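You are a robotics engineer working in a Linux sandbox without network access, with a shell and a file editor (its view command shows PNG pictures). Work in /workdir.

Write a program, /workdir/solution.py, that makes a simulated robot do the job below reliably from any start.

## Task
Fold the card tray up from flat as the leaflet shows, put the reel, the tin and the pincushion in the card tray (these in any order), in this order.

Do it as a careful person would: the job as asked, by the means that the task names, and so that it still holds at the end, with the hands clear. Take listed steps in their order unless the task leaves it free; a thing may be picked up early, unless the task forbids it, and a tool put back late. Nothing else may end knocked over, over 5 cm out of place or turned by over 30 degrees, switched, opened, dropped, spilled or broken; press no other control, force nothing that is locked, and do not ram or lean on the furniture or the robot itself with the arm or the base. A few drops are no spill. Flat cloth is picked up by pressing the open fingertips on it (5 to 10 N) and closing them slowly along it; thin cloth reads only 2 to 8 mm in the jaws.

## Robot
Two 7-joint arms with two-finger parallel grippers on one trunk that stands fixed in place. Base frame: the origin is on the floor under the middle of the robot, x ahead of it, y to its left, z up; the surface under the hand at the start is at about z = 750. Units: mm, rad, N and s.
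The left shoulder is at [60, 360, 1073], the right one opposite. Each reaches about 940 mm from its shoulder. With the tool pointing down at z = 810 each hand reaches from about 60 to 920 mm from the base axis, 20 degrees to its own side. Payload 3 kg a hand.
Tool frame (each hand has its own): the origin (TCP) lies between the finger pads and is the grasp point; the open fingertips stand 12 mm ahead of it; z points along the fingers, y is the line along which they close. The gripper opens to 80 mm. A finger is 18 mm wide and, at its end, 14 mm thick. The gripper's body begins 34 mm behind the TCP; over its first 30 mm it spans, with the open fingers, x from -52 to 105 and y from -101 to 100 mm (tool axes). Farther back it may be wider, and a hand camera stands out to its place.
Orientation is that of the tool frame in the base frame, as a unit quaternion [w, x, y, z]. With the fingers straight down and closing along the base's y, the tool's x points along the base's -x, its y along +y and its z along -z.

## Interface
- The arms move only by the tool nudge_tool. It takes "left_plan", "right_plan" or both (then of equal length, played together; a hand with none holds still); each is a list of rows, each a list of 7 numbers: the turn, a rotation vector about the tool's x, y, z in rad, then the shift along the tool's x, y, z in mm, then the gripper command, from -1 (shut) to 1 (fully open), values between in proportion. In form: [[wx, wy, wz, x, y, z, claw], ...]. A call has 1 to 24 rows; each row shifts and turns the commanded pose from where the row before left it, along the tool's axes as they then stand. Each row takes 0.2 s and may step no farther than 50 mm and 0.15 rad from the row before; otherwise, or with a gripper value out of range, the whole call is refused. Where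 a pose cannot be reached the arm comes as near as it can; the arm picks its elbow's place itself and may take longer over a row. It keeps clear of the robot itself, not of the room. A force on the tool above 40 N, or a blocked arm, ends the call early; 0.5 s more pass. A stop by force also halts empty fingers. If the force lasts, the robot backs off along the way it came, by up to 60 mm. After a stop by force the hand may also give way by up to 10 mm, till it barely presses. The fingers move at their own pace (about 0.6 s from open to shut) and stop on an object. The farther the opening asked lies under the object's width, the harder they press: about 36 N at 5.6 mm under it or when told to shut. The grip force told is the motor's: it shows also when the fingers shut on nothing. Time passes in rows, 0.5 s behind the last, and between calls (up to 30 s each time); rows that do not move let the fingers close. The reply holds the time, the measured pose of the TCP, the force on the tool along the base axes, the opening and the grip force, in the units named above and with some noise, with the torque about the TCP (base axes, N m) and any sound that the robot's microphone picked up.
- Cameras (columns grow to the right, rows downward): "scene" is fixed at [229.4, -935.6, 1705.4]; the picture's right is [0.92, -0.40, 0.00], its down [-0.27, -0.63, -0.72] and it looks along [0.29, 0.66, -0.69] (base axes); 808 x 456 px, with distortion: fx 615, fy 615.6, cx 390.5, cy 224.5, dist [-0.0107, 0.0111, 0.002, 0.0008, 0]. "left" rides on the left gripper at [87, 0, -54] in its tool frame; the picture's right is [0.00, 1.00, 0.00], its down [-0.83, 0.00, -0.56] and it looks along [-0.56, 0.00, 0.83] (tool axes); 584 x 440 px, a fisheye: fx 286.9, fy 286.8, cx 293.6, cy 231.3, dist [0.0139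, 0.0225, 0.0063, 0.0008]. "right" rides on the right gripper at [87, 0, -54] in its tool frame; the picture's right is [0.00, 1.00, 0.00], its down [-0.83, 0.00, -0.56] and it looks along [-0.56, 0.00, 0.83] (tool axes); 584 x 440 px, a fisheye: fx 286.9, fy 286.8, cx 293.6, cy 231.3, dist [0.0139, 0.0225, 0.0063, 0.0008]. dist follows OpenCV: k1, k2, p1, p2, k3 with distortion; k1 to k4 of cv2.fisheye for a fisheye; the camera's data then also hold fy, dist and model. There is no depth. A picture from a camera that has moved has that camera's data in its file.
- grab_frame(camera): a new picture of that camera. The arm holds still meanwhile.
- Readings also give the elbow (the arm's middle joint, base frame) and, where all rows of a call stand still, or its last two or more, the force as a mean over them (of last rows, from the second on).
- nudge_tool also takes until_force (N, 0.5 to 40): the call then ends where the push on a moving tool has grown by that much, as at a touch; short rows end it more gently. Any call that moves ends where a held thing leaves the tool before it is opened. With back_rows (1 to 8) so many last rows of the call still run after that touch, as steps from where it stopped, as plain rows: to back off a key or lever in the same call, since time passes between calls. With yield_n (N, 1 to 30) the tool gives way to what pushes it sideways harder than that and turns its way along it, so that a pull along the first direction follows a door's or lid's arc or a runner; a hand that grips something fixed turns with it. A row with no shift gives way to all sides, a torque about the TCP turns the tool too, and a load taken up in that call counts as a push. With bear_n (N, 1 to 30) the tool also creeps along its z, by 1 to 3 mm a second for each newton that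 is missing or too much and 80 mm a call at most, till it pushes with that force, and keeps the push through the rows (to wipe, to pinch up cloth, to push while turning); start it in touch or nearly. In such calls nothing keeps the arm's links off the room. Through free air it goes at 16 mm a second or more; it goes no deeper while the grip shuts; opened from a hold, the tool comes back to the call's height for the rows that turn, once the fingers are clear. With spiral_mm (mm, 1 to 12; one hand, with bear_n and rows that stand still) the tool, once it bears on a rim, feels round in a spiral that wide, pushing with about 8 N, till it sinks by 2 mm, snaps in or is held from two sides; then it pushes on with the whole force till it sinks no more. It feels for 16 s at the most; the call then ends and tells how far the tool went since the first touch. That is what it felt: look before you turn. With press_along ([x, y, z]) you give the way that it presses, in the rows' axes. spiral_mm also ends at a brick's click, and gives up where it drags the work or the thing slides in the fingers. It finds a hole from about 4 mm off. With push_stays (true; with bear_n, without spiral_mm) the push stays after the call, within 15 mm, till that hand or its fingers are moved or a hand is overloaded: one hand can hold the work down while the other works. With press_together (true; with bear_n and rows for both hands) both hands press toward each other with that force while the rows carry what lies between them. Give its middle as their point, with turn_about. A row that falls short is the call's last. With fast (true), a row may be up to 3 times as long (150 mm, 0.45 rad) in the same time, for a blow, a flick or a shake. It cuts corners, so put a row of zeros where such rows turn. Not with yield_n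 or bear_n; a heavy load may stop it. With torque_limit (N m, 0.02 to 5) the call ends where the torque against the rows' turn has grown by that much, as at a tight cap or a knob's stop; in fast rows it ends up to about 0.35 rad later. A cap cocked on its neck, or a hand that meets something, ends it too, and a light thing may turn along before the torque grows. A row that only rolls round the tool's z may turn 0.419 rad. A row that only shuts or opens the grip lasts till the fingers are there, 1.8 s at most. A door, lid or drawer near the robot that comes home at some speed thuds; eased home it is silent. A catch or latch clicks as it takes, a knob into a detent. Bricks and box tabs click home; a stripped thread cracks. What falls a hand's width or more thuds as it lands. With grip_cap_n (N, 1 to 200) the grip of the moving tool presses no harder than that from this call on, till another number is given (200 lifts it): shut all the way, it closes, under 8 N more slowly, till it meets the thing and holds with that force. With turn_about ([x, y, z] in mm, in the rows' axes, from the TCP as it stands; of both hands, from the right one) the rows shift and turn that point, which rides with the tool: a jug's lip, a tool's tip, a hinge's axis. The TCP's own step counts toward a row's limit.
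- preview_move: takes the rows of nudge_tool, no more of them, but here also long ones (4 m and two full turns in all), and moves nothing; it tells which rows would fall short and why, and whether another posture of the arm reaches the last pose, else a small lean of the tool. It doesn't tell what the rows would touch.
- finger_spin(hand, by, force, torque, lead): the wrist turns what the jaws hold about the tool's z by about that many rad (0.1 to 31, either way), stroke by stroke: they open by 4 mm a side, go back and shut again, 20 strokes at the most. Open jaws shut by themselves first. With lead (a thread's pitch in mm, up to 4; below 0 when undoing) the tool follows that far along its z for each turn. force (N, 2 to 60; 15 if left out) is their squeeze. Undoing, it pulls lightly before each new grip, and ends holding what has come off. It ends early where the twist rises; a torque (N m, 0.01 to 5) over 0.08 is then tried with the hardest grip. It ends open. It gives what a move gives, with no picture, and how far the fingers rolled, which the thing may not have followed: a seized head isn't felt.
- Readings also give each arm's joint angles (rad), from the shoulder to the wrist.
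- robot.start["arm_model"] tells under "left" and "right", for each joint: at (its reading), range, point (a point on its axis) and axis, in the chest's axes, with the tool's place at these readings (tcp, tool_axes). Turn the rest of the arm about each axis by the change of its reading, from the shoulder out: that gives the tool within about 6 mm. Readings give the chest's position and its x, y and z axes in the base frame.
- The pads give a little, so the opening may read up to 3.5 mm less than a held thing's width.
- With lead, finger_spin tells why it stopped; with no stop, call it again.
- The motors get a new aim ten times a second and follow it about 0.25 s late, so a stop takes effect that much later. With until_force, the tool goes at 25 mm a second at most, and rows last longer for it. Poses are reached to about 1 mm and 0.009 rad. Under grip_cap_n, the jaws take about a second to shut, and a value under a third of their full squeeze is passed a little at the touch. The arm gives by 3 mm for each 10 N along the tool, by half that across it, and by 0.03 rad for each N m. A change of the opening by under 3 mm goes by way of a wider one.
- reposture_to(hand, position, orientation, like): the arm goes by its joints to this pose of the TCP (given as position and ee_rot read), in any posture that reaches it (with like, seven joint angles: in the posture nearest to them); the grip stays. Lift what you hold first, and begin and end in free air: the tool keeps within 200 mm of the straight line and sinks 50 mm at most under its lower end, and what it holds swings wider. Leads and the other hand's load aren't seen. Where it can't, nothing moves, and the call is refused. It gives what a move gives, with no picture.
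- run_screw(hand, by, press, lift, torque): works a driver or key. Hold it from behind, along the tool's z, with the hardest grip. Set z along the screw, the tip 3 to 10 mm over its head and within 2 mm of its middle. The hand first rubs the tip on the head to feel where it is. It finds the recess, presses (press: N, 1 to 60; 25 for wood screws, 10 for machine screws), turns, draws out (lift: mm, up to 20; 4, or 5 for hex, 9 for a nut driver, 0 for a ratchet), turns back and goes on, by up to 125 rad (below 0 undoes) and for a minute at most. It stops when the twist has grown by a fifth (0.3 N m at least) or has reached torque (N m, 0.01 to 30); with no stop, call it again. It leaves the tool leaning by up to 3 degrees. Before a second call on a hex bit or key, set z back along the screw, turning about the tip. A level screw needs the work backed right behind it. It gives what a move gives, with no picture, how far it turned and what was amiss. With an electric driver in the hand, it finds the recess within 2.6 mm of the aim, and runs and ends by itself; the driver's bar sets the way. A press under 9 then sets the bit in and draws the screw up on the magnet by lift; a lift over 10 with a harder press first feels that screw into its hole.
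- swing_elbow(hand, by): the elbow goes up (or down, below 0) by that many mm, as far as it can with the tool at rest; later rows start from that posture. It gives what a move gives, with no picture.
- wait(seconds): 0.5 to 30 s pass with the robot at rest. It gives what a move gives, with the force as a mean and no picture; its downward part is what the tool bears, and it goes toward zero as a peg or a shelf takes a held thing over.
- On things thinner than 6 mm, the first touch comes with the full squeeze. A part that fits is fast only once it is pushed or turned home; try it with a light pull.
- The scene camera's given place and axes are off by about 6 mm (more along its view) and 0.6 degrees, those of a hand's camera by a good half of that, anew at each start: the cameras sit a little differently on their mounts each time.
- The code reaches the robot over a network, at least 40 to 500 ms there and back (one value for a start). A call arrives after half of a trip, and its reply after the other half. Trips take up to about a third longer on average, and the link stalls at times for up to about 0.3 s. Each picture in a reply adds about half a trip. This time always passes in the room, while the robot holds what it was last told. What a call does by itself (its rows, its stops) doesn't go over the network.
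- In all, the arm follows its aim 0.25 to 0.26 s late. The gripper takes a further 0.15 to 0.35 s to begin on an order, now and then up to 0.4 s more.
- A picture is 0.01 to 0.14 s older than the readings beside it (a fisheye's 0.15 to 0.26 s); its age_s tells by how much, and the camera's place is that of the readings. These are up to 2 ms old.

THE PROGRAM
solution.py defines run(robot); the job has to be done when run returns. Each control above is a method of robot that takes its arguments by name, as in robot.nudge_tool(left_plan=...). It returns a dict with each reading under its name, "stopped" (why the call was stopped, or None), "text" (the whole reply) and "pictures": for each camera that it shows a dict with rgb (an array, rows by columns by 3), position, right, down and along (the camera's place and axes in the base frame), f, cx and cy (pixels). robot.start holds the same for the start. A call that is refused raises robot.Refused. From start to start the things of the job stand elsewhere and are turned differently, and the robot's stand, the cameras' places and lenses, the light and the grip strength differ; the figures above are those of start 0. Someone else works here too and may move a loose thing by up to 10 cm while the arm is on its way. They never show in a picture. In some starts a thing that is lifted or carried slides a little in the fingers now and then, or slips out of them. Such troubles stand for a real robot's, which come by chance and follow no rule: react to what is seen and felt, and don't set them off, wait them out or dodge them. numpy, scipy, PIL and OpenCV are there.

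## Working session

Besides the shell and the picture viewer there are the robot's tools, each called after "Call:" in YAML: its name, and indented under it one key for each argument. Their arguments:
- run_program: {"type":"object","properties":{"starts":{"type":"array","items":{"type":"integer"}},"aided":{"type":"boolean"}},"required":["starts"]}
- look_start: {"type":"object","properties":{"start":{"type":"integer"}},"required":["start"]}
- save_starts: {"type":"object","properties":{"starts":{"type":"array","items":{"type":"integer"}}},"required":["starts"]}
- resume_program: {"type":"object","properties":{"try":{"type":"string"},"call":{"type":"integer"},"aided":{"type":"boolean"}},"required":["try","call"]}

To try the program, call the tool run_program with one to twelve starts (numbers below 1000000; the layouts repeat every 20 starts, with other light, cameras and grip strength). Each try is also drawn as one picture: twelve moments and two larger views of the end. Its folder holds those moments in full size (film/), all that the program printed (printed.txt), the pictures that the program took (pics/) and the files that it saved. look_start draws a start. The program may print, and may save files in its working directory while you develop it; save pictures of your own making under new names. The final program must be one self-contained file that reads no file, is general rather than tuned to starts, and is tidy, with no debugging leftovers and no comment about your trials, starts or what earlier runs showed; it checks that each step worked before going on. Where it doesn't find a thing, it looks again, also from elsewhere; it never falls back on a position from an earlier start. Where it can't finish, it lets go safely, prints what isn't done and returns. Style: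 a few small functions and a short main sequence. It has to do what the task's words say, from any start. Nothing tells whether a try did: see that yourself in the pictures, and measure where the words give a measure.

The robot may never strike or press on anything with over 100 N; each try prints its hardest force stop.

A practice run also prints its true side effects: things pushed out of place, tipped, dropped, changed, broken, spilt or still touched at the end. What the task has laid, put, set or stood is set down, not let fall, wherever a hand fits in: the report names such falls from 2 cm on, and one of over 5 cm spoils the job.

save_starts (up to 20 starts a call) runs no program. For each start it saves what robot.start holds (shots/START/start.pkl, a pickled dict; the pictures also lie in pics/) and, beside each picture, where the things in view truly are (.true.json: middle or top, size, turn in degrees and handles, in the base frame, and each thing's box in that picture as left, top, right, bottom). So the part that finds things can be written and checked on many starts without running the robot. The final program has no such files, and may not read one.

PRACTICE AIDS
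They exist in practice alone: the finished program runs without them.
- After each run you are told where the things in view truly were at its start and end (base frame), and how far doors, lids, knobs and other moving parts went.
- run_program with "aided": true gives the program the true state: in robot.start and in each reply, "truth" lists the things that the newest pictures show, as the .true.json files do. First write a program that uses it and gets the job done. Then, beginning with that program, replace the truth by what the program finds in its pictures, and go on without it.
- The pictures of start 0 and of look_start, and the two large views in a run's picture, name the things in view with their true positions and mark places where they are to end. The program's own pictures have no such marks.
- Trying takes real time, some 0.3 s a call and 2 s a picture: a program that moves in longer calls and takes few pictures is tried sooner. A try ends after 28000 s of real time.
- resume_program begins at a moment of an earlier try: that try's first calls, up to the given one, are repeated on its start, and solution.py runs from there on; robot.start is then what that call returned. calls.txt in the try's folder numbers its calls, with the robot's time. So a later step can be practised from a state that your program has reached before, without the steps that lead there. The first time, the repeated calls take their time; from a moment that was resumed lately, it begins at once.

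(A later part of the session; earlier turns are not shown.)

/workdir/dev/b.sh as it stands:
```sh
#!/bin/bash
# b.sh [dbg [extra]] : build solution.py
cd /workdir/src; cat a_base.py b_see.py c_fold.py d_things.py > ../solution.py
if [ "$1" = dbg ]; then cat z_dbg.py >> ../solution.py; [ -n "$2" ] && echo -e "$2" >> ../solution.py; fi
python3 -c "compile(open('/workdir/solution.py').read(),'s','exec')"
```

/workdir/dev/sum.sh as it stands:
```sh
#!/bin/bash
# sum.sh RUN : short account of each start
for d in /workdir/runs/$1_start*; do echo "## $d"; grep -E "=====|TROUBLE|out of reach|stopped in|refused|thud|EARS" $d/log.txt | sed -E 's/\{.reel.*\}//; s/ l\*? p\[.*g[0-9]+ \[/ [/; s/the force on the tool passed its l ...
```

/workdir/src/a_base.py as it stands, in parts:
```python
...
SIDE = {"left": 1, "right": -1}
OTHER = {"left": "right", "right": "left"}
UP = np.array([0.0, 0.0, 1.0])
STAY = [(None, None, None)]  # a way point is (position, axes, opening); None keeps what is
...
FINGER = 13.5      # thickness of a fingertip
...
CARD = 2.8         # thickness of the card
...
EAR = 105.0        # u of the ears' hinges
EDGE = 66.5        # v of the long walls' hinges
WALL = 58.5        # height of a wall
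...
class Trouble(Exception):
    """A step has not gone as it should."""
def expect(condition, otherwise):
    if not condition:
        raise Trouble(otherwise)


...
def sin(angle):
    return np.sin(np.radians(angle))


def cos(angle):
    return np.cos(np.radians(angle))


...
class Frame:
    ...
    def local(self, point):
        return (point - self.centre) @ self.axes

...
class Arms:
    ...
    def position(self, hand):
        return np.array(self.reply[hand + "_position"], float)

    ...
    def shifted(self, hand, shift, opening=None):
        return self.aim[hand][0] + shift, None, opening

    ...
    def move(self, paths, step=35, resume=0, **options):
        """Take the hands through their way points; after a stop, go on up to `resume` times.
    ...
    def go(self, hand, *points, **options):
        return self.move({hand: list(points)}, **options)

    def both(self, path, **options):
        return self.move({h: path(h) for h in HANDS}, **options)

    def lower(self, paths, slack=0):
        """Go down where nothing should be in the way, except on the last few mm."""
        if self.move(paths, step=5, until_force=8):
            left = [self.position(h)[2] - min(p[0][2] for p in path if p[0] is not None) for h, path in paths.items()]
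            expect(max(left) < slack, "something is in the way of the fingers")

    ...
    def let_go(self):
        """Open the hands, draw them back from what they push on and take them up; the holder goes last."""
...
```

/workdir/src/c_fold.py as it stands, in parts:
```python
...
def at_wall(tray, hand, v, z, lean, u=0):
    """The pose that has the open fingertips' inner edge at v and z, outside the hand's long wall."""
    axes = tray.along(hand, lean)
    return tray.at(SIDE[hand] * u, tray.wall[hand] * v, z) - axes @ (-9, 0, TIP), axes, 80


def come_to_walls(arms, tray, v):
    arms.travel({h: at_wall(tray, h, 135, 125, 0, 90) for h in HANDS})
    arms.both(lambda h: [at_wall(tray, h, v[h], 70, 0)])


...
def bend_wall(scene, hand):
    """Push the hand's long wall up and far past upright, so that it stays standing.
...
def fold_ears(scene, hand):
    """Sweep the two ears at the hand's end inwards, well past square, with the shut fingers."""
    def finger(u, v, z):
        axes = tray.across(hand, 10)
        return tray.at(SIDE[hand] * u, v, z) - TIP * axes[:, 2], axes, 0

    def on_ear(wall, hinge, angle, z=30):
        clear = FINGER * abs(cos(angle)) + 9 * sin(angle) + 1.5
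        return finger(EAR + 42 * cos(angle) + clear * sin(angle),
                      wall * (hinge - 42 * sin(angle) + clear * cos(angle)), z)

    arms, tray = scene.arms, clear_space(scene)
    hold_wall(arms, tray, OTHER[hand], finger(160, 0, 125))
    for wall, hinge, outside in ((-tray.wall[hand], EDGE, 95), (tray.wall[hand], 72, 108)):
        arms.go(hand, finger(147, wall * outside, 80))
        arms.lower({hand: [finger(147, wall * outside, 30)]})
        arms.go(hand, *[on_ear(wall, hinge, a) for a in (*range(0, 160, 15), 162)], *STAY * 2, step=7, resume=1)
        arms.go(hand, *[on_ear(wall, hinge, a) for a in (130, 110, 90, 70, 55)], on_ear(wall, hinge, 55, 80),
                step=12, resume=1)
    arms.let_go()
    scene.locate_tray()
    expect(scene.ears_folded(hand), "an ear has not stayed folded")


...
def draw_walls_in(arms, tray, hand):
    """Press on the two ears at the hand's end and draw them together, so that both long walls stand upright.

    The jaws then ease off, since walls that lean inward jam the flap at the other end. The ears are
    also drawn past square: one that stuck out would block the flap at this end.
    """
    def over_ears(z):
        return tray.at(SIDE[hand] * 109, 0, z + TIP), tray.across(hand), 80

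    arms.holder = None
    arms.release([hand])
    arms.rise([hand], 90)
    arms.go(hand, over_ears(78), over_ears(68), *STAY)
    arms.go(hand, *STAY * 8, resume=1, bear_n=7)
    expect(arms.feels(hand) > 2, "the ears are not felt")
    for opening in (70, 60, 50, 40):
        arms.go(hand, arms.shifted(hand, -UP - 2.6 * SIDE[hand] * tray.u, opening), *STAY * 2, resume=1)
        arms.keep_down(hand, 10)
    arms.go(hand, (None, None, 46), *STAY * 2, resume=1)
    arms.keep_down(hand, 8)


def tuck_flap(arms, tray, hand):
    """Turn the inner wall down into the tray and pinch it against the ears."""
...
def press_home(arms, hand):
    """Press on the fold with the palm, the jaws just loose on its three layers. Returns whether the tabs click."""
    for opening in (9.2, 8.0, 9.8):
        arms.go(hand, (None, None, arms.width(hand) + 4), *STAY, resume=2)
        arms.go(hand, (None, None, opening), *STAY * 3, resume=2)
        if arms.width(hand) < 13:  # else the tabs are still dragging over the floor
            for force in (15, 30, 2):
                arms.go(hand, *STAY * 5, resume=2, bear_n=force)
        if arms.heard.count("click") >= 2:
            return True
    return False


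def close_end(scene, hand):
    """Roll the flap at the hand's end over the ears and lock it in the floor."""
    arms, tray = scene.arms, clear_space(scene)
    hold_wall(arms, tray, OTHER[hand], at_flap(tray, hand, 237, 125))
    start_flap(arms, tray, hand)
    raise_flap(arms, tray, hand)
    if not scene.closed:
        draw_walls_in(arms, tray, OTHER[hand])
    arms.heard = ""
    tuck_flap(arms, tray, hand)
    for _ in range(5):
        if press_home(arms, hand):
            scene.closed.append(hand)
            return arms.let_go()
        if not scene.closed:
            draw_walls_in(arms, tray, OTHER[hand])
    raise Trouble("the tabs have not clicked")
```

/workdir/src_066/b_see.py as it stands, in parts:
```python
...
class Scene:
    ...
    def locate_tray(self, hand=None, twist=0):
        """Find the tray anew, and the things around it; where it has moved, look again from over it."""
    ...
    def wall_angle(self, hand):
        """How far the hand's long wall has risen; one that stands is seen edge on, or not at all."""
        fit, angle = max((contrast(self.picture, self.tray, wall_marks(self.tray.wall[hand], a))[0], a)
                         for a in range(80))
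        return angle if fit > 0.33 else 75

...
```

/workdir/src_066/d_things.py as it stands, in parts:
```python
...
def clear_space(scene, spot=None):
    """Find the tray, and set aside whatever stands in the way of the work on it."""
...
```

```bash
cd /workdir && cut -c1-200 runs/080_start10/log.txt; grep -h "fold_ears.*passed its limit" runs/048_start15/log.txt runs/050_start1/log.txt | cut -c1-260; grep -h "^14[0-9] " runs/079_start10/joints.txt | tail -3
```

```text
FULL 0 [519.0, 56.0] -128.0 BW=89.9 FW=76.0 LFE=-1.0 RFE=-1.0 
2 keep_down<<module> {'bear_n': 14, 'push_stays': True} l p[147.  111.3  42.3] F[ 0.6 -0.3  0.4] w0.0 g28 | r* p[-77.2 -66.5  35.7] F[-2.1 -0.  12. ] w2.7 g36 
3 <module><_run_code  l* p[149.7  87.   42. ] F[1.8 0.3 1.4] w0.0 g28 | r p[-77.1 -66.5  35.6] F[-2.3  0.2 12.3] w2.7 g36 
FULL 0 [519.0, 57.0] -128.0 BW=89.9 FW=76.0 LBE=85.4 LFE=7.7 RFE=-1.0 
6 <module><_run_code  l* p[151.8  77.6  42. ] F[0.1 0.8 0.3] w0.0 g28 | r p[-77.1 -66.5  35.6] F[-1.7  0.4 13.3] w2.7 g36 
FULL 15 [519.0, 57.0] -128.0 BW=90.0 FW=76.0 LBE=85.4 LFE=9.8 RFE=-1.0 
9 <module><_run_code  l* p[152.   66.3  41.3] F[ 1.6  0.7 -0.3] w0.0 g28 | r p[-77.1 -66.6  35.6] F[-0.9 -1.1 12.7] w2.7 g36 
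FULL 30 [520.0, 56.0] -128.0 BW=90.0 FW=76.0 LBE=85.4 LFE=17.7 RFE=-1.0 
12 <module><_run_code  l* p[148.3  55.3  41.9] F[0.7 1.1 0.1] w0.0 g28 | r p[-77.2 -66.8  35.5] F[-0.7 -0.1 14. ] w2.7 g36 
FULL 45 [521.0, 56.0] -129.0 BW=90.3 FW=76.0 LBE=85.4 LFE=35.7 RFE=-1.0 
15 <module><_run_code  l* p[142.   43.7  41.9] F[ 0.5  1.4 -0.2] w0.0 g28 | r p[-77.3 -67.   35.5] F[-0.1 -0.2 12.6] w2.7 g36 
FULL 60 [522.0, 56.0] -129.0 BW=90.3 FW=92.3 LBE=85.4 LFE=55.2 RFE=-1.0 
18 <module><_run_code  l* p[131.   34.4  42.3] F[0.7 1.2 0.5] w0.0 g28 | r p[-77.3 -67.   35.4] F[-1.  -0.4 15.6] w2.7 g37 
FULL 75 [521.0, 56.0] -129.0 BW=90.2 FW=91.1 LBE=85.4 LFE=75.7 RFE=-1.0 
21 <module><_run_code  l* p[118.5  30.7  42. ] F[1.  1.4 0.5] w0.0 g28 | r p[-77.3 -66.7  35.4] F[-1.1 -0.6 12.7] w2.7 g36 
FULL 90 [520.0, 56.0] -128.0 BW=90.1 FW=87.4 LBE=85.4 LFE=93.0 RFE=-1.0 
165 fold_ears<fold_tray  l p[ 86.9 -75.6  31.8] F[-0.4  0.4  0.8] w2.5 e518 | r* p[-127.2   30.9   45.4] F[-0.2  0.  -0.9] w10.1 e510 ['stopped in row 20 (right hand): the force on the tool passed its limit at 42 N (the readings are from after the stop); the c
164 fold_ears<fold_tray  l p[ 86.  -75.   30.3] F[ 5.1 -5.6 -0.9] w2.4 e572 | r* p[-134.3   34.3   47.2] F[-5.3  4.5  2.1] w2.9 e587 ['stopped in row 18 (right hand): the force on the tool passed its limit at 42 N (the readings are from after the stop); the co
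147 fold_ears -0.031 0.253 0.255 2.428 0.187 0.548 -2.175 0.565 0.531 0.026 2.173 -0.03 0.429 -0.295 218.1 342.6 1360.0 252.1 -233.3 1301.1
148 lower 0.009 0.389 0.213 2.405 0.185 0.438 -2.192 0.565 0.531 0.026 2.173 -0.03 0.429 -0.295 253.2 339.6 1335.3 252.1 -233.3 1301.1
149 fold_ears 0.113 0.487 0.192 2.206 0.119 0.513 -2.018 0.565 0.513 0.003 2.201 -0.038 0.424 -0.276 275.9 317.4 1312.8 250.7 -240.7 1309.2
```

```bash
cd /workdir && sed -n '/^def bend_wall/,/^def pinch_wall/p' src_066/c_fold.py; grep -h "TROUBLE" runs/079_start{11,14,18}/log.txt | cut -c1-200 | sort | uniq -c; grep -h "touch_table.*passed its limit" runs/0[67]*/log.txt | cut -c1-220
```

```text
def bend_wall(scene, hand):
    """Push the hand's long wall up and far past upright, so that it stays standing.

    The fingers follow the wall's arc, since its edge does not slide on them. The other hand waits
    low at the other side of the tray and keeps it in place.
    """
    def on_wall(angle, clear=0):
        lean, below = np.interp(angle, (72, 120), (0, 25)), np.interp(angle, (50, 75, 135), (10, 13, 20))
        slope, bite = max(angle, 90 - lean), np.interp(angle - rest, (0, 25), (3.5, 0))
        v = EDGE + WALL * cos(angle) + CARD / 2 * sin(angle) - below * cos(slope)
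        z = CARD / 2 * (1 - cos(angle)) + WALL * sin(angle) - below * sin(slope)
        return at_wall(tray, hand, v - bite + clear, max(z, 3), lean)

    arms, tray, other = scene.arms, clear_space(scene), OTHER[hand]
    rest, other_rest = min(scene.wall_angle(hand), 60), scene.wall_angle(other)
    edge_v = EDGE + WALL * cos(other_rest)
    stop = [(110, 24, 10), (82, 23, 20), (74, 22, 20), (66, 21, 20), (66, 15, 20)] if other_rest > 55 else \
           [(133, 4, 0), (edge_v + 6, 4, 0), (edge_v + 2, 4, 0), (edge_v - 2, 4, 0), (edge_v - 2, 4, 0)]
    stop = [at_wall(tray, other, *place) for place in stop]
    come_to_walls(arms, tray, {hand: 133, other: 110 if other_rest > 55 else 133})
    arms.lower({hand: [on_wall(rest, 15)], other: stop[:1]})
    arms.move({hand: [on_wall(rest, clear) for clear in (8, 4, 0)] + STAY, other: stop[1:4]}, step=10)
    arms.move({hand: [on_wall(a) for a in np.linspace(rest, 75, 8)[1:]] + STAY * 2, other: stop[3:4] * 2 + stop[4:]}, step=5)
    for angles in ((85, 95, 105, 115, 125), (133,), (141,), (148,)):
        arms.move({hand: [on_wall(a) for a in angles] + STAY * 2, other: STAY}, step=5)
    arms.move({hand: [on_wall(a) for a in (125, 105, 85)] + [at_wall(tray, hand, 112, 35, 15)], other: stop[2::-1]},
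              step=12, resume=1)
    arms.both(lambda h: [at_wall(tray, h, 135, 125, 0, 60)])
    scene.locate_tray()
    expect(scene.wall_angle(hand) > 65, "the long wall does not stand")


def pinch_wall(arms, tray, hand, ready):
      9    TROUBLE a pose is out of reach
      1    TROUBLE the fingers have come down on the card
      9    TROUBLE the tray is not found
86 touch_table<crease_walls {'until_force': 2} l* p[  0.  140.4  13. ] F[ 0.1 -0.4  0. ] w79.8 g0 | r p[   0.9 -139.9   18.6] F[-0.2 -0.5  0.5] w79.6 g0 ['stopped in row 6 (left hand): the force on the tool passed its li
79 touch_table<crease_walls {'until_force': 2} l* p[ -0.3 140.2  12.8] F[ 0.1  0.3 -0.8] w79.7 g0 | r p[  -0.9 -140.6   16.8] F[ 0.4 -0.1  0.3] w80.0 g0 ['stopped in row 8 (left hand): the force on the tool passed its li
527 touch_table<start_flap {'until_force': 2} l* p[250.4   2.4  13.1] F[-0.9 -0.1  0.4] w0.1 g0 | r p[-77.  -68.1  34.6] F[ 0.   0.6 -0.5] w2.7 g33 ['stopped in row 4 (left hand): the force on the tool passed its limit a
52 touch_table<slide_blank {'until_force': 2} l p[182.2  89.3  12.6] F[-0.  -0.2 -0.2] w0.0 g20 | r* p[-182.6   89.3   12.5] F[0.7 0.3 0.3] w3.2 g3 ['stopped in row 7 (right hand): the force on the tool passed its limit 
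48 touch_table<slide_blank {'until_force': 2} l* p[183.6  89.9  14.7] F[ 0.3 -1.9  2.2] w14.0 g0 | r p[-181.4   89.4   18.8] F[ 0.8 -0.2  0.3] w0.0 g29 ['stopped in row 9 (left hand): the force on the tool passed its lim
67 touch_table<slide_blank {'until_force': 2} l* p[183.1  90.4  13.1] F[0.3 0.1 0.6] w14.0 g0 | r p[-182.5   89.3   18.5] F[-0.3 -0.9  0.3] w0.0 g15 ['stopped in row 7 (left hand): the force on the tool passed its limit 
```

```bash
cd /workdir && grep -H -o "^[0-9]* [a-z_<]* .*passed its limit at [0-9]* N" runs/0[4-8]*/log.txt | sed -E 's/runs\///; s/\/log.txt:/ /; s/ (\{|l\*? p).*limit at/ /' | awk '{print $NF=="N" ? $(NF-1) : $NF, $1, $2, $3}' | sort -rn | head -50; grep -c touch_table runs/0[4-8]*/log.txt | awk -F: '{s+=$2} END{print s, "touches"}'
```

```text
52 061_start19 TROUBLE stopped
52 061_start19 314 tuck_flap<close_end
48 061_start19 310 tuck_flap<close_end
47 061_start19 312 tuck_flap<close_end
45 061_start19 308 tuck_flap<close_end
42 079_start10 TROUBLE stopped
42 079_start10 151 fold_ears<fold_tray
42 079_start10 149 fold_ears<fold_tray
42 076_start5 23 tuck_flap<close_end
42 050_start1 164 fold_ears<fold_tray
42 048_start15 165 fold_ears<fold_tray
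40 079_start18 67 touch_table<slide_blank
40 079_start11 48 touch_table<slide_blank
40 079_start10 246 tuck_flap<close_end
40 079_start0 198 tuck_flap<close_end
40 066_start8 52 touch_table<slide_blank
40 066_start6 527 touch_table<start_flap
40 066_start6 405 pinch<tuck_flap
40 066_start5 276 pinch<tuck_flap
40 066_start4 79 touch_table<crease_walls
40 061_start3 TROUBLE stopped
40 061_start3 TROUBLE stopped
40 061_start3 32 carry<set_aside
40 061_start3 246 draw_walls_in<close_end
40 061_start19 242 pinch<tuck_flap
40 061_start12 86 touch_table<crease_walls
40 050_start19 250 tuck_flap<close_end
40 050_start13 69 clamp<crease_walls
40 050_start12 264 tuck_flap<close_end
40 050_start12 227 touch_table<start_flap
40 050_start1 104 clamp<crease_walls
40 049_start12 115 let_go<close_end
40 048_start15 TROUBLE stopped
40 048_start15 80 touch_table<crease_walls
40 048_start12 TROUBLE stopped
40 048_start12 61 touch_table<slide_blank
40 044_start0 TROUBLE stopped
234 touches
```

```bash
cd /workdir && rm -rf src_079 && cp -r src src_079 && python3 - <<'EOF'
import re
p='src/c_fold.py'; s=open(p).read()
a=s.index('def bend_wall'); b=s.index('def pinch_wall')
s=s[:a]+'''def bend_wall(scene, hand):
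    """Push the hand's long wall up and far past upright, so that it stays standing.

    The fingers follow the wall's arc. The other hand waits low at the other side of the tray and keeps it
    in place. Once the wall there stands, the tray could tip, so the fingers lean over the edge that they push.
    """
    def on_wall(angle, clear=0):
        lean = np.interp(angle, (45, 70, 92, 135), (0, -10, -10, 25)) if standing else np.interp(angle, (72, 120), (0, 25))
        below = np.interp(angle, (50, 75, 135), (10, 13, 20))
        slope, bite = max(angle, 90 - lean), np.interp(angle - rest, (0, 25), (3.5, 0))
        v = EDGE + WALL * cos(angle) + CARD / 2 * sin(angle) - below * cos(slope)
        z = CARD / 2 * (1 - cos(angle)) + WALL * sin(angle) - below * sin(slope)
        return at_wall(tray, hand, v - bite + clear, max(z, 3), lean)

    arms, tray, other = scene.arms, clear_space(scene), OTHER[hand]
    rest, standing = min(scene.wall_angle(hand), 60), scene.wall_angle(other) > 55
    if standing:
        stop = [(110, 24, 10), (82, 23, 20), (74, 22, 20), (66, 21, 20), (66, 15, 20)]
    else:
        stop = [(133, 4, 0)] + [(EDGE + WALL * cos(scene.wall_angle(other)) + k, 4, 0) for k in (6, 2, -2, -2)]
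    stop = [at_wall(tray, other, *place) for place in stop]
    come_to_walls(arms, tray, {hand: 133, other: 110 if standing else 133})
    arms.lower({hand: [on_wall(rest, 15)], other: stop[:1]})
    try:
        arms.move({hand: [on_wall(rest, clear) for clear in (8, 4, 0)] + STAY, other: stop[1:4]}, step=10)
        arms.move({hand: [on_wall(a) for a in np.linspace(rest, 75, 8)[1:]] + STAY * 2,
                   other: stop[3:4] * 2 + stop[4:]}, step=5)
        for angles in ((85, 95, 105, 115, 125), (133,), (141,), (148,)):
            arms.move({hand: [on_wall(a) for a in angles] + STAY * 2, other: STAY}, step=5)
    except Trouble:  # fingers that rose from here would take the tray along between them
        arms.both(lambda h: [at_wall(tray, h, 135, 30, 0)], step=12, resume=1)
        raise
    arms.move({hand: [on_wall(a) for a in (125, 105, 85)] + [at_wall(tray, hand, 112, 35, 15)], other: stop[2::-1]},
              step=12, resume=1)
    arms.both(lambda h: [at_wall(tray, h, 135, 125, 0, 60)])
    scene.locate_tray()
    expect(scene.wall_angle(hand) > 65, "the long wall does not stand")


'''+s[b:]
s=s.replace('''        clear = FINGER * abs(cos(angle)) + 9 * sin(angle) + 1.5
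        return finger(EAR + 42 * cos(angle) + clear * sin(angle),
                      wall * (hinge - 42 * sin(angle) + clear * cos(angle)), z)
''','''        radius, clear = np.interp(angle, (45, 90), (49, 42)), FINGER * abs(cos(angle)) + 9 * sin(angle) + 1.5
        return finger(EAR + radius * cos(angle) + clear * sin(angle),
                      wall * (hinge - radius * sin(angle) + clear * cos(angle)), z)
''')
s=s.replace('''        arms.go(hand, *[on_ear(wall, hinge, a) for a in (*range(0, 160, 15), 162)], *STAY * 2, step=7, resume=1)
''','''        sweep = [on_ear(wall, hinge, a) for a in (*range(0, 160, 15), 162)]
        expect(not arms.go(hand, *sweep, *STAY * 2, step=7, resume=1, until_force=12), "an ear has jammed on the flap")
''')
s=s.replace('''    for opening in (70, 60, 50, 40):
        arms.go(hand, arms.shifted(hand, -UP - 2.6 * SIDE[hand] * tray.u, opening), *STAY * 2, resume=1)
''','''    for opening, u in ((70, 106.5), (60, 104.5), (50, 102.5), (40, 101)):
        inward = SIDE[hand] * u - tray.local(arms.position(hand))[0]
        arms.go(hand, arms.shifted(hand, inward * tray.u - UP, opening), *STAY * 2, resume=1)
''')
s=s.replace('''    The jaws then ease off, since walls that lean inward jam the flap at the other end. The ears are
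    also drawn past square: one that stuck out would block the flap at this end.
''','''    The hand moves inward meanwhile, or the ears would be pushed open. The jaws then ease off, since
    walls that lean inward jam the flap at the other end.
''')
s=s.replace('''    arms.heard = ""
    tuck_flap(arms, tray, hand)
    for _ in range(5):
        if press_home(arms, hand):
            scene.closed.append(hand)
            return arms.let_go()
        if not scene.closed:
            draw_walls_in(arms, tray, OTHER[hand])
    raise Trouble("the tabs have not clicked")
''','''    arms.heard = ""
    tuck_flap(arms, tray, hand)
    expect(press_home(arms, hand), "the tabs have not clicked")
    scene.closed.append(hand)
    arms.let_go()
''')
s=s.replace("for opening in (9.2, 8.0, 9.8):","for opening in 2 * (9.2, 8.0, 9.8):")
open(p,'w').write(s)
EOF
dev/b.sh dbg; awk 'length>120{print FILENAME": "FNR": "length}' src/[a-d]*.py; grep -n "fold_ears" -A1 runs/079_start17/log.txt | grep -oE "F\[[^]]*\] w0" | head -30 | tr '\n' ' '
```

```text
src/b_see.py: 153: 121
src/c_fold.py: 101: 123
F[-0.2 -0.1 -0.4] w0 F[-0.2 -0.1 -0.1] w0 F[0.3 1.  1. ] w0 F[0.7 0.2 0.6] w0 F[-0.8 -0.6  0.7] w0 F[-1.3 -0.2 -0.5] w0 F[ 0.  -0.2  0.2] w0 F[-0.  -0.1  0.6] w0 F[ 0.5 -0.2  0.6] w0 F[-0.  -0.5  0.3] w0 F[ 0.7  1.  -0.1] w0 F[-1.2 -0.1 -0.5] w0 F[-0.3 -0.2 -0.3] w0 F[-0.8  0.2  0.1] w0 F[ 0.  -0.7 -0.1] w0 F[-0.3 -0.6 -1.1] w0 F[ 0.7  0.9 -0.2] w0 F[0.1 0.4 0.4] w0 F[-0.8  0.5  0.2] w0 F[0.1 0.1 0.3] w0 F[-0.4  0.3 -1.2] w0 F[ 0.5 -0.3  0.2] w0 
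```

Call:
run_program:
  starts: [11,14,18,5,6,19]
  aided: true

```text
start 11: the program ran to its end; ended at 637 s after 345 calls; force stops 2, the hardest at 40 N; side effects: none; picture: runs/081_start11/film.png
truly, at the start (base frame, mm): card tray middle [534.0, 67.0, 751.0], turned 74.0 degrees; reel middle [564.0, -291.0, 774.0], turned -118.0 degrees; card tray inside top [530.0, 68.0, 753.0], turned 74.0 degrees; tin middle [657.0, -258.0, 764.0], turned -45.0 degrees; pincushion middle [566.0, 355.0, 767.0], turned 33.0 degrees; card tray right outer wall middle [572.0, 199.0, 751.0], turned to 0.0 degrees (shut 90.0, open 0.0); card tray right wall top middle [581.0, 230.0, 751.0], turned to 0.0 degrees (shut 90.0, open 0.0); card tray right back ear middle [481.0, 223.0, 751.0], turned to 0.0 degrees (shut 90.0, open 0.0); card tray right inner wall middle [590.0, 261.0, 751.0], turned to 0.0 degrees (shut 90.0, open 0.0); card tray right front ear middle [662.0, 170.0, 751.0], turned to 0.0 degrees (shut 90.0, open 0.0); card tray back wall middle [442.0, 94.0, 751.0], turned to 0.0 degrees (shut 90.0, open 0.0); card tray front wall middle [625.0, 41.0, 751.0], turned to 0.0 degrees (shut 90.0, open 0.0); card tray left inner wall middle [478.0, -126.0, 751.0], turned to 0.0 degrees (shut 90.0, open 0.0); card tray left front ear middle [587.0, -88.0, 751.0], turned to 0.0 degrees (shut 90.0, open 0.0); card tray left wall top middle [486.0, -96.0, 751.0], turned to 0.0 degrees (shut 90.0, open 0.0); card tray left outer wall middle [495.0, -65.0, 751.0], turned to 0.0 degrees (shut 90.0, open 0.0)
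truly, at the end (base frame, mm): card tray middle [546.0, 59.0, 751.0], turned 57.0 degrees; reel middle [544.0, 57.0, 777.0], turned -121.0 degrees; card tray inside top [542.0, 61.0, 753.0], turned 57.0 degrees; tin middle [515.0, 8.0, 767.0], turned -47.0 degrees; pincushion middle [573.0, 104.0, 770.0], turned 30.0 degrees; card tray right wall top middle [603.0, 147.0, 810.0], turned to 80.5 degrees (shut 90.0, open 0.0); card tray left wall top middle [488.0, -29.0, 810.0], turned to 79.6 degrees (shut 90.0, open 0.0); card tray back wall middle [490.0, 95.0, 781.0], turned to 89.8 degrees (shut 90.0, open 0.0); card tray front wall middle [603.0, 21.0, 781.0], turned to 85.8 degrees (shut 90.0, open 0.0); card tray right inner wall middle [601.0, 143.0, 782.0], turned to 98.7 degrees (shut 90.0, open 0.0); card tray left inner wall middle [490.0, -26.0, 782.0], turned to 99.6 degrees (shut 90.0, open 0.0); card tray right outer wall middle [605.0, 149.0, 781.0], turned to 89.6 degrees (shut 90.0, open 0.0); card tray left outer wall middle [486.0, -32.0, 781.0], turned to 89.6 degrees (shut 90.0, open 0.0); card tray right front ear middle [636.0, 125.0, 781.0], turned to 89.6 degrees (shut 90.0, open 0.0); card tray right back ear middle [573.0, 167.0, 779.0], turned to 89.6 degrees (shut 90.0, open 0.0); card tray left front ear middle [520.0, -51.0, 781.0], turned to 89.6 degrees (shut 90.0, open 0.0)
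truly, parts that move: card tray right outer wall turns from 90 (shut) to 0 (open) degrees: 0 at the start, -0.1 to 90.5 on the way, 89.6 at the end; card tray right wall top turns from 90 (shut) to 0 (open) degrees: 0 at the start, 0 to 82.2 on the way, 80.5 at the end; card tray right back ear turns from 90 (shut) to 0 (open) degrees: 0 at the start, -4.1 to 158.9 on the way, 89.6 at the end; card tray right inner wall turns from 90 (shut) to 0 (open) degrees: 0 at the start, 0 to 130.6 on the way, 98.7 at the end; card tray right front ear turns from 90 (shut) to 0 (open) degrees: 0 at the start, -6.3 to 164.9 on the way, 89.6 at the end; card tray back wall turns from 90 (shut) to 0 (open) degrees: 0 at the start, 0 to 138.6 on the way, 89.8 at the end; card tray front wall turns from 90 (shut) to 0 (open) degrees: 0 at the start, 0 to 140 on the way, 85.8 at the end; card tray left inner wall turns from 90 (shut) to 0 (open) degrees: 0 at the start, 0 to 135.3 on the way, 99.6 at the end
The tray is folded and the three things are in it.

start 14: the program ran to its end; ended at 700 s after 374 calls; force stops 0; side effects: none; picture: runs/081_start14/film.png
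truly, at the start (base frame, mm): card tray middle [574.0, -32.0, 751.0], turned 134.0 degrees; reel middle [596.0, -257.0, 774.0], turned -111.0 degrees; card tray inside top [571.0, -35.0, 753.0], turned 134.0 degrees; tin middle [501.0, -312.0, 764.0], turned -100.0 degrees; pincushion middle [547.0, 384.0, 767.0], turned 36.0 degrees; card tray right front ear middle [547.0, 130.0, 751.0], turned to 0.0 degrees (shut 90.0, open 0.0); card tray left back ear middle [601.0, -194.0, 751.0], turned to 0.0 degrees (shut 90.0, open 0.0); card tray back wall middle [505.0, -99.0, 751.0], turned to 0.0 degrees (shut 90.0, open 0.0); card tray right inner wall middle [433.0, 112.0, 751.0], turned to 0.0 degrees (shut 90.0, open 0.0); card tray right wall top middle [455.0, 89.0, 751.0], turned to 0.0 degrees (shut 90.0, open 0.0); card tray right outer wall middle [477.0, 66.0, 751.0], turned to 0.0 degrees (shut 90.0, open 0.0); card tray front wall middle [642.0, 35.0, 751.0], turned to 0.0 degrees (shut 90.0, open 0.0); card tray left outer wall middle [670.0, -130.0, 751.0], turned to 0.0 degrees (shut 90.0, open 0.0); card tray right back ear middle [412.0, -2.0, 751.0], turned to 0.0 degrees (shut 90.0, open 0.0); card tray left wall top middle [693.0, -153.0, 751.0], turned to 0.0 degrees (shut 90.0, open 0.0); card tray left inner wall middle [715.0, -176.0, 751.0], turned to 0.0 degrees (shut 90.0, open 0.0)
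truly, at the end (base frame, mm): card tray middle [568.0, -90.0, 751.0], turned 128.0 degrees; reel middle [568.0, -89.0, 777.0], turned -113.0 degrees; card tray inside top [565.0, -93.0, 753.0], turned 128.0 degrees; tin middle [603.0, -135.0, 767.0], turned -102.0 degrees; pincushion middle [536.0, -48.0, 770.0], turned 30.0 degrees; card tray left wall top middle [633.0, -173.0, 810.0], turned to 79.0 degrees (shut 90.0, open 0.0); card tray right wall top middle [503.0, -7.0, 810.0], turned to 81.8 degrees (shut 90.0, open 0.0); card tray back wall middle [516.0, -131.0, 781.0], turned to 89.4 degrees (shut 90.0, open 0.0); card tray front wall middle [622.0, -47.0, 781.0], turned to 85.5 degrees (shut 90.0, open 0.0); card tray left inner wall middle [631.0, -170.0, 782.0], turned to 100.2 degrees (shut 90.0, open 0.0); card tray right inner wall middle [505.0, -10.0, 782.0], turned to 97.4 degrees (shut 90.0, open 0.0); card tray left outer wall middle [635.0, -175.0, 781.0], turned to 89.6 degrees (shut 90.0, open 0.0); card tray right outer wall middle [501.0, -5.0, 781.0], turned to 89.6 degrees (shut 90.0, open 0.0); leaflet middle [968.0, 30.0, 883.0], turned -89.0 degrees
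truly, parts that move: card tray right front ear turns from 90 (shut) to 0 (open) degrees: 0 at the start, -3.9 to 153.9 on the way, 89.5 at the end; card tray left back ear turns from 90 (shut) to 0 (open) degrees: 0 at the start, -5.4 to 156.8 on the way, 89.6 at the end; card tray back wall turns from 90 (shut) to 0 (open) degrees: 0 at the start, 0 to 139.5 on the way, 89.4 at the end; card tray right inner wall turns from 90 (shut) to 0 (open) degrees: 0 at the start, 0 to 135.6 on the way, 97.4 at the end; card tray right wall top turns from 90 (shut) to 0 (open) degrees: 0 at the start, 0 to 83.1 on the way, 81.8 at the end; card tray right outer wall turns from 90 (shut) to 0 (open) degrees: 0 at the start, 0 to 90.5 on the way, 89.6 at the end; card tray front wall turns from 90 (shut) to 0 (open) degrees: 0 at the start, 0 to 138.4 on the way, 85.5 at the end; card tray left outer wall turns from 90 (shut) to 0 (open) degrees: 0 at the start, 0 to 90.5 on the way, 89.6 at the end
put_in: stopped in row 20 (left hand): the held thing left the tool; the commanded pose is now the measured one
The tray is folded and the three things are in it.

start 18: the program ran to its end; ended at 664 s after 367 calls; force stops 1, the hardest at 40 N; side effects: none; picture: runs/081_start18/film.png
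truly, at the start (base frame, mm): card tray middle [458.0, 69.0, 751.0], turned 97.0 degrees; reel middle [659.0, -118.0, 774.0], turned 62.0 degrees; card tray inside top [454.0, 68.0, 753.0], turned 97.0 degrees; tin middle [454.0, -230.0, 764.0], turned -101.0 degrees; pincushion middle [715.0, 408.0, 767.0], turned -34.0 degrees; card tray right front ear middle [536.0, 213.0, 751.0], turned to 0.0 degrees (shut 90.0, open 0.0); card tray right inner wall middle [434.0, 269.0, 751.0], turned to 0.0 degrees (shut 90.0, open 0.0); card tray right wall top middle [438.0, 237.0, 751.0], turned to 0.0 degrees (shut 90.0, open 0.0); card tray right outer wall middle [442.0, 205.0, 751.0], turned to 0.0 degrees (shut 90.0, open 0.0); card tray left front ear middle [567.0, -54.0, 751.0], turned to 0.0 degrees (shut 90.0, open 0.0); card tray left inner wall middle [482.0, -132.0, 751.0], turned to 0.0 degrees (shut 90.0, open 0.0); card tray front wall middle [553.0, 80.0, 751.0], turned to 0.0 degrees (shut 90.0, open 0.0); card tray left wall top middle [478.0, -100.0, 751.0], turned to 0.0 degrees (shut 90.0, open 0.0); card tray right back ear middle [349.0, 191.0, 751.0], turned to 0.0 degrees (shut 90.0, open 0.0); card tray left outer wall middle [474.0, -68.0, 751.0], turned to 0.0 degrees (shut 90.0, open 0.0); leaflet middle [900.0, -22.0, 883.0], turned -109.0 degrees
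truly, at the end (base frame, mm): card tray middle [525.0, -56.0, 751.0], turned 125.0 degrees; reel middle [518.0, -60.0, 777.0], turned 136.0 degrees; card tray inside top [522.0, -59.0, 753.0], turned 125.0 degrees; tin middle [552.0, -100.0, 767.0], turned -96.0 degrees; pincushion middle [491.0, -15.0, 770.0], turned -29.0 degrees; card tray right wall top middle [465.0, 30.0, 810.0], turned to 86.1 degrees (shut 90.0, open 0.0); card tray left wall top middle [585.0, -143.0, 810.0], turned to 79.4 degrees (shut 90.0, open 0.0); card tray back wall middle [470.0, -94.0, 781.0], turned to 89.4 degrees (shut 90.0, open 0.0); card tray front wall middle [581.0, -18.0, 781.0], turned to 87.6 degrees (shut 90.0, open 0.0); card tray left inner wall middle [583.0, -140.0, 782.0], turned to 99.8 degrees (shut 90.0, open 0.0); card tray right inner wall middle [467.0, 27.0, 781.0], turned to 93.2 degrees (shut 90.0, open 0.0); card tray right outer wall middle [463.0, 33.0, 781.0], turned to 89.5 degrees (shut 90.0, open 0.0); card tray left outer wall middle [587.0, -146.0, 781.0], turned to 89.6 degrees (shut 90.0, open 0.0); card tray right back ear middle [435.0, 9.0, 780.0], turned to 89.6 degrees (shut 90.0, open 0.0); card tray left back ear middle [554.0, -164.0, 780.0], turned to 89.6 degrees (shut 90.0, open 0.0); leaflet middle [900.0, -22.0, 883.0], turned -109.0 degrees
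truly, parts that move: card tray right front ear turns from 90 (shut) to 0 (open) degrees: 0 at the start, -6.2 to 156.5 on the way, 89.6 at the end; card tray right inner wall turns from 90 (shut) to 0 (open) degrees: 0 at the start, 0 to 137.2 on the way, 93.2 at the end; card tray right wall top turns from 90 (shut) to 0 (open) degrees: 0 at the start, 0 to 87.3 on the way, 86.1 at the end; card tray right outer wall turns from 90 (shut) to 0 (open) degrees: 0 at the start, -0.1 to 90.6 on the way, 89.5 at the end; card tray left front ear turns from 90 (shut) to 0 (open) degrees: 0 at the start, -6.2 to 165.1 on the way, 89.6 at the end; card tray left inner wall turns from 90 (shut) to 0 (open) degrees: 0 at the start, 0 to 137.5 on the way, 99.8 at the end; card tray front wall turns from 90 (shut) to 0 (open) degrees: 0 at the start, 0 to 139.7 on the way, 87.6 at the end; card tray left wall top turns from 90 (shut) to 0 (open) degrees: 0 at the start, 0 to 81 on the way, 79.4 at the end
The tray is folded and the three things are in it.

start 5: the program ran to its end; ended at 698 s after 411 calls; force stops 2, the hardest at 40 N; side effects: none; picture: runs/081_start5/film.png
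truly, at the start (base frame, mm): card tray middle [618.0, 15.0, 751.0], turned 72.0 degrees; reel middle [593.0, -273.0, 774.0], turned -17.0 degrees; card tray inside top [614.0, 16.0, 753.0], turned 72.0 degrees; tin middle [689.0, -255.0, 764.0], turned -6.0 degrees; pincushion middle [469.0, 142.0, 767.0], turned -175.0 degrees; card tray right back ear middle [569.0, 172.0, 751.0], turned to 0.0 degrees (shut 90.0, open 0.0); card tray back wall middle [526.0, 44.0, 751.0], turned to 0.0 degrees (shut 90.0, open 0.0); card tray right outer wall middle [659.0, 146.0, 751.0], turned to 0.0 degrees (shut 90.0, open 0.0); card tray right wall top middle [669.0, 177.0, 751.0], turned to 0.0 degrees (shut 90.0, open 0.0); card tray right inner wall middle [679.0, 207.0, 751.0], turned to 0.0 degrees (shut 90.0, open 0.0); card tray left inner wall middle [556.0, -177.0, 751.0], turned to 0.0 degrees (shut 90.0, open 0.0); card tray left back ear middle [487.0, -85.0, 751.0], turned to 0.0 degrees (shut 90.0, open 0.0); card tray left wall top middle [566.0, -147.0, 751.0], turned to 0.0 degrees (shut 90.0, open 0.0); card tray right front ear middle [748.0, 114.0, 751.0], turned to 0.0 degrees (shut 90.0, open 0.0); card tray left outer wall middle [576.0, -116.0, 751.0], turned to 0.0 degrees (shut 90.0, open 0.0); card tray front wall middle [709.0, -14.0, 751.0], turned to 0.0 degrees (shut 90.0, open 0.0)
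truly, at the end (base frame, mm): card tray middle [557.0, 100.0, 751.0], turned 55.0 degrees; reel middle [555.0, 101.0, 777.0], turned -22.0 degrees; card tray inside top [553.0, 102.0, 753.0], turned 55.0 degrees; tin middle [522.0, 54.0, 767.0], turned -1.0 degrees; pincushion middle [585.0, 147.0, 770.0], turned -170.0 degrees; card tray left wall top middle [496.0, 14.0, 810.0], turned to 80.6 degrees (shut 90.0, open 0.0); card tray right wall top middle [617.0, 186.0, 810.0], turned to 87.0 degrees (shut 90.0, open 0.0); card tray back wall middle [502.0, 138.0, 781.0], turned to 89.4 degrees (shut 90.0, open 0.0); card tray front wall middle [612.0, 61.0, 781.0], turned to 86.5 degrees (shut 90.0, open 0.0); card tray left inner wall middle [498.0, 17.0, 782.0], turned to 98.6 degrees (shut 90.0, open 0.0); card tray right inner wall middle [615.0, 183.0, 781.0], turned to 92.3 degrees (shut 90.0, open 0.0); card tray left outer wall middle [494.0, 11.0, 781.0], turned to 89.6 degrees (shut 90.0, open 0.0); card tray right outer wall middle [619.0, 189.0, 781.0], turned to 89.5 degrees (shut 90.0, open 0.0); card tray left back ear middle [466.0, 35.0, 780.0], turned to 89.6 degrees (shut 90.0, open 0.0); card tray right back ear middle [587.0, 207.0, 780.0], turned to 89.6 degrees (shut 90.0, open 0.0); card tray right front ear middle [649.0, 164.0, 781.0], turned to 89.5 degrees (shut 90.0, open 0.0)
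truly, parts that move: card tray right back ear turns from 90 (shut) to 0 (open) degrees: 0 at the start, -4.4 to 157.4 on the way, 89.6 at the end; card tray back wall turns from 90 (shut) to 0 (open) degrees: 0 at the start, 0 to 138.8 on the way, 89.4 at the end; card tray right outer wall turns from 90 (shut) to 0 (open) degrees: 0 at the start, -0.1 to 90.5 on the way, 89.5 at the end; card tray right wall top turns from 90 (shut) to 0 (open) degrees: 0 at the start, 0 to 89.8 on the way, 87 at the end; card tray right inner wall turns from 90 (shut) to 0 (open) degrees: 0 at the start, 0 to 137.8 on the way, 92.3 at the end; card tray left inner wall turns from 90 (shut) to 0 (open) degrees: 0 at the start, 0 to 137.2 on the way, 98.6 at the end; card tray left back ear turns from 90 (shut) to 0 (open) degrees: 0 at the start, -4.4 to 163.2 on the way, 89.6 at the end; card tray left wall top turns from 90 (shut) to 0 (open) degrees: 0 at the start, 0 to 81.9 on the way, 80.6 at the end
set_aside: the pincushion is not in the jaws
The tray is folded and the three things are in it.

start 6: the program ran to its end; ended at 705 s after 362 calls; force stops 1, the hardest at 40 N; side effects: none; picture: runs/081_start6/film.png
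truly, at the start (base frame, mm): card tray middle [565.0, -183.0, 751.0], turned 83.0 degrees; reel middle [411.0, -426.0, 774.0], turned 41.0 degrees; card tray inside top [561.0, -182.0, 753.0], turned 83.0 degrees; tin middle [771.0, -293.0, 764.0], turned 165.0 degrees; pincushion middle [507.0, 211.0, 767.0], turned -177.0 degrees; card tray right inner wall middle [590.0, 17.0, 751.0], turned to 0.0 degrees (shut 90.0, open 0.0); card tray right wall top middle [586.0, -14.0, 751.0], turned to 0.0 degrees (shut 90.0, open 0.0); card tray left inner wall middle [539.0, -383.0, 751.0], turned to 0.0 degrees (shut 90.0, open 0.0); card tray left wall top middle [543.0, -351.0, 751.0], turned to 0.0 degrees (shut 90.0, open 0.0); card tray right outer wall middle [582.0, -47.0, 751.0], turned to 0.0 degrees (shut 90.0, open 0.0); card tray left back ear middle [454.0, -305.0, 751.0], turned to 0.0 degrees (shut 90.0, open 0.0); card tray left outer wall middle [547.0, -319.0, 751.0], turned to 0.0 degrees (shut 90.0, open 0.0); card tray right front ear middle [675.0, -61.0, 751.0], turned to 0.0 degrees (shut 90.0, open 0.0); card tray right back ear middle [488.0, -37.0, 751.0], turned to 0.0 degrees (shut 90.0, open 0.0); leaflet middle [869.0, -8.0, 883.0], turned -96.0 degrees; card tray left front ear middle [641.0, -328.0, 751.0], turned to 0.0 degrees (shut 90.0, open 0.0)
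truly, at the end (base frame, mm): card tray middle [530.0, 52.0, 751.0], turned 52.0 degrees; reel middle [532.0, 53.0, 777.0], turned 43.0 degrees; card tray inside top [527.0, 54.0, 753.0], turned 52.0 degrees; tin middle [496.0, 12.0, 767.0], turned 168.0 degrees; pincushion middle [564.0, 94.0, 770.0], turned -175.0 degrees; card tray left wall top middle [466.0, -31.0, 810.0], turned to 79.9 degrees (shut 90.0, open 0.0); card tray right wall top middle [595.0, 135.0, 810.0], turned to 84.3 degrees (shut 90.0, open 0.0); card tray back wall middle [478.0, 93.0, 781.0], turned to 89.6 degrees (shut 90.0, open 0.0); card tray front wall middle [584.0, 10.0, 781.0], turned to 86.0 degrees (shut 90.0, open 0.0); card tray left inner wall middle [468.0, -28.0, 782.0], turned to 99.3 degrees (shut 90.0, open 0.0); card tray right inner wall middle [593.0, 132.0, 782.0], turned to 94.9 degrees (shut 90.0, open 0.0); card tray left outer wall middle [464.0, -34.0, 781.0], turned to 89.6 degrees (shut 90.0, open 0.0); card tray right outer wall middle [597.0, 137.0, 781.0], turned to 89.5 degrees (shut 90.0, open 0.0); card tray left front ear middle [496.0, -55.0, 781.0], turned to 89.6 degrees (shut 90.0, open 0.0); card tray left back ear middle [437.0, -8.0, 779.0], turned to 89.6 degrees (shut 90.0, open 0.0); card tray right front ear middle [626.0, 111.0, 781.0], turned to 89.5 degrees (shut 90.0, open 0.0)
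truly, parts that move: card tray right inner wall turns from 90 (shut) to 0 (open) degrees: 0 at the start, 0 to 136.8 on the way, 94.9 at the end; card tray right wall top turns from 90 (shut) to 0 (open) degrees: 0 at the start, 0 to 86 on the way, 84.3 at the end; card tray left inner wall turns from 90 (shut) to 0 (open) degrees: 0 at the start, 0 to 135.8 on the way, 99.3 at the end; card tray left wall top turns from 90 (shut) to 0 (open) degrees: 0 at the start, 0 to 80.8 on the way, 79.9 at the end; card tray right outer wall turns from 90 (shut) to 0 (open) degrees: 0 at the start, -0.1 to 90.5 on the way, 89.5 at the end; card tray left back ear turns from 90 (shut) to 0 (open) degrees: 0 at the start, -6.6 to 167.5 on the way, 89.6 at the end; card tray left outer wall turns from 90 (shut) to 0 (open) degrees: 0 at the start, 0 to 90.5 on the way, 89.6 at the end; card tray right front ear turns from 90 (shut) to 0 (open) degrees: 0 at the start, -4.6 to 163.3 on the way, 89.5 at the end
The tray is folded and the three things are in it.

start 19: the program ran to its end; ended at 767 s after 415 calls; force stops 1, the hardest at 40 N; side effects: none; picture: runs/081_start19/film.png
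truly, at the start (base frame, mm): card tray middle [469.0, 57.0, 751.0], turned -71.0 degrees; reel middle [433.0, -280.0, 774.0], turned 157.0 degrees; card tray inside top [473.0, 59.0, 753.0], turned -71.0 degrees; tin middle [354.0, -244.0, 764.0], turned -71.0 degrees; pincushion middle [462.0, 339.0, 767.0], turned 63.0 degrees; card tray left back ear middle [513.0, 216.0, 751.0], turned to 0.0 degrees (shut 90.0, open 0.0); card tray back wall middle [559.0, 89.0, 751.0], turned to 0.0 degrees (shut 90.0, open 0.0); card tray left outer wall middle [423.0, 187.0, 751.0], turned to 0.0 degrees (shut 90.0, open 0.0); card tray left wall top middle [413.0, 218.0, 751.0], turned to 0.0 degrees (shut 90.0, open 0.0); card tray left inner wall middle [402.0, 248.0, 751.0], turned to 0.0 degrees (shut 90.0, open 0.0); card tray right inner wall middle [535.0, -133.0, 751.0], turned to 0.0 degrees (shut 90.0, open 0.0); leaflet middle [748.0, 42.0, 883.0], turned -92.0 degrees; card tray right wall top middle [525.0, -103.0, 751.0], turned to 0.0 degrees (shut 90.0, open 0.0); card tray left front ear middle [335.0, 154.0, 751.0], turned to 0.0 degrees (shut 90.0, open 0.0); card tray right outer wall middle [514.0, -72.0, 751.0], turned to 0.0 degrees (shut 90.0, open 0.0); card tray front wall middle [378.0, 26.0, 751.0], turned to 0.0 degrees (shut 90.0, open 0.0)
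truly, at the end (base frame, mm): card tray middle [456.0, -128.0, 751.0], turned -50.0 degrees; reel middle [456.0, -128.0, 777.0], turned 157.0 degrees; card tray inside top [459.0, -125.0, 753.0], turned -50.0 degrees; tin middle [493.0, -171.0, 767.0], turned -70.0 degrees; pincushion middle [418.0, -85.0, 770.0], turned 63.0 degrees; card tray right wall top middle [524.0, -208.0, 810.0], turned to 79.2 degrees (shut 90.0, open 0.0); card tray left wall top middle [389.0, -47.0, 810.0], turned to 82.5 degrees (shut 90.0, open 0.0); card tray front wall middle [405.0, -171.0, 781.0], turned to 90.0 degrees (shut 90.0, open 0.0); card tray back wall middle [509.0, -84.0, 781.0], turned to 86.3 degrees (shut 90.0, open 0.0); card tray right inner wall middle [522.0, -206.0, 782.0], turned to 100.0 degrees (shut 90.0, open 0.0); card tray left inner wall middle [391.0, -50.0, 782.0], turned to 96.7 degrees (shut 90.0, open 0.0); card tray right outer wall middle [526.0, -211.0, 781.0], turned to 89.6 degrees (shut 90.0, open 0.0); card tray left outer wall middle [387.0, -45.0, 781.0], turned to 89.5 degrees (shut 90.0, open 0.0); card tray left back ear middle [418.0, -23.0, 781.0], turned to 89.6 degrees (shut 90.0, open 0.0); leaflet middle [748.0, 42.0, 883.0], turned -92.0 degrees
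truly, parts that move: card tray left back ear turns from 90 (shut) to 0 (open) degrees: 0 at the start, -4 to 156.9 on the way, 89.6 at the end; card tray back wall turns from 90 (shut) to 0 (open) degrees: 0 at the start, 0 to 138.6 on the way, 86.3 at the end; card tray left outer wall turns from 90 (shut) to 0 (open) degrees: 0 at the start, 0 to 90.5 on the way, 89.5 at the end; card tray left wall top turns from 90 (shut) to 0 (open) degrees: 0 at the start, -0.1 to 84.6 on the way, 82.5 at the end; card tray left inner wall turns from 90 (shut) to 0 (open) degrees: 0 at the start, 0 to 136.5 on the way, 96.7 at the end; card tray right inner wall turns from 90 (shut) to 0 (open) degrees: 0 at the start, 0 to 133.8 on the way, 100 at the end; card tray right wall top turns from 90 (shut) to 0 (open) degrees: 0 at the start, 0 to 80.8 on the way, 79.2 at the end; card tray left front ear turns from 90 (shut) to 0 (open) degrees: 0 at the start, -5.1 to 160.8 on the way, 89.6 at the end
The tray is folded and the three things are in it.
```

```bash
cd /workdir; cp solution.py dev/good_081_dbg.py; rm -rf src_081; cp -r src src_081; dev/sum.sh 081 | grep -v "held thing left" | cut -c1-170; for d in runs/081_*; do echo $d $(grep -E "press_home|=====" $d/log.txt | awk '/=====/{if(n)printf "%d ", n; n=0; next} /bear_n.: 30/{n++}'); done
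```

```text
## /workdir/runs/081_start11
   set_aside['pincushion'] 49 touch_table<slide_blank {'until_force': 2} ['stopped in row 9 (left hand): F> 40 N 
   close_end['left'] 219 tuck_flap<close_end  ['stopped in row 6 (right hand): F> 40 N 
   set_aside: 1; BW=89 FW=85 LBE=89? LFE=89 LIW=99 LOW=89 LWT=79 RBE=89 RFE=89 RIW=98 ROW=89 RWT=80
The tray is folded and the three things are in it.
## /workdir/runs/081_start14
   set_aside: 1; BW=89 FW=85 LBE=89 LFE=89 LIW=100 LOW=89 LWT=79 RBE=89? RFE=89 RIW=97 ROW=89 RWT=81
The tray is folded and the three things are in it.
## /workdir/runs/081_start18
   set_aside['reel'] 67 touch_table<slide_blank {'until_force': 2} ['stopped in row 7 (left hand): F> 40 N 
   fold_ears['right']    EARS [[0.5, 0.85], [0.05, 0.14]]
   set_aside: 2; BW=89 FW=87 LBE=89 LFE=89? LIW=99 LOW=89 LWT=79 RBE=89 RFE=89 RIW=93 ROW=89 RWT=86
The tray is folded and the three things are in it.
## /workdir/runs/081_start19
   close_end['right'] 269 press_home<close_end  ['stopped in row 3 (left hand): F> 40 N 
   set_aside: 3; BW=86 FW=90 LBE=89 LFE=89? LIW=96 LOW=89 LWT=82 RBE=89 RFE=89 RIW=100 ROW=89 RWT=79
The tray is folded and the three things are in it.
## /workdir/runs/081_start5
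   set_aside['pincushion']    TROUBLE the pincushion is not in the jaws
   set_aside['pincushion'] 97 touch_table<slide_blank {'until_force': 2} ['stopped in row 9 (right hand): F> 40 N 
   close_end['left'] 265 tuck_flap<close_end  ['stopped in row 6 (right hand): F> 40 N 
   set_aside: 3; BW=89 FW=86 LBE=89 LFE=89 LIW=98 LOW=89 LWT=80 RBE=89 RFE=89? RIW=92 ROW=89 RWT=87
The tray is folded and the three things are in it.
## /workdir/runs/081_start6
   fold_ears['left']    EARS [[0.45, 0.88], [0.09, 0.22]]
   close_end['right'] 269 touch_table<start_flap {'until_force': 2} ['stopped in row 10 (right hand): F> 40 N 
   set_aside: 2; BW=89 FW=86 LBE=89 LFE=89 LIW=99 LOW=89 LWT=79 RBE=89? RFE=89 RIW=94 ROW=89 RWT=84
The tray is folded and the three things are in it.
runs/081_start11 1 2
runs/081_start14 2 1
runs/081_start18 2 3
runs/081_start19 2 4
runs/081_start5 4 2
runs/081_start6 2 1
```

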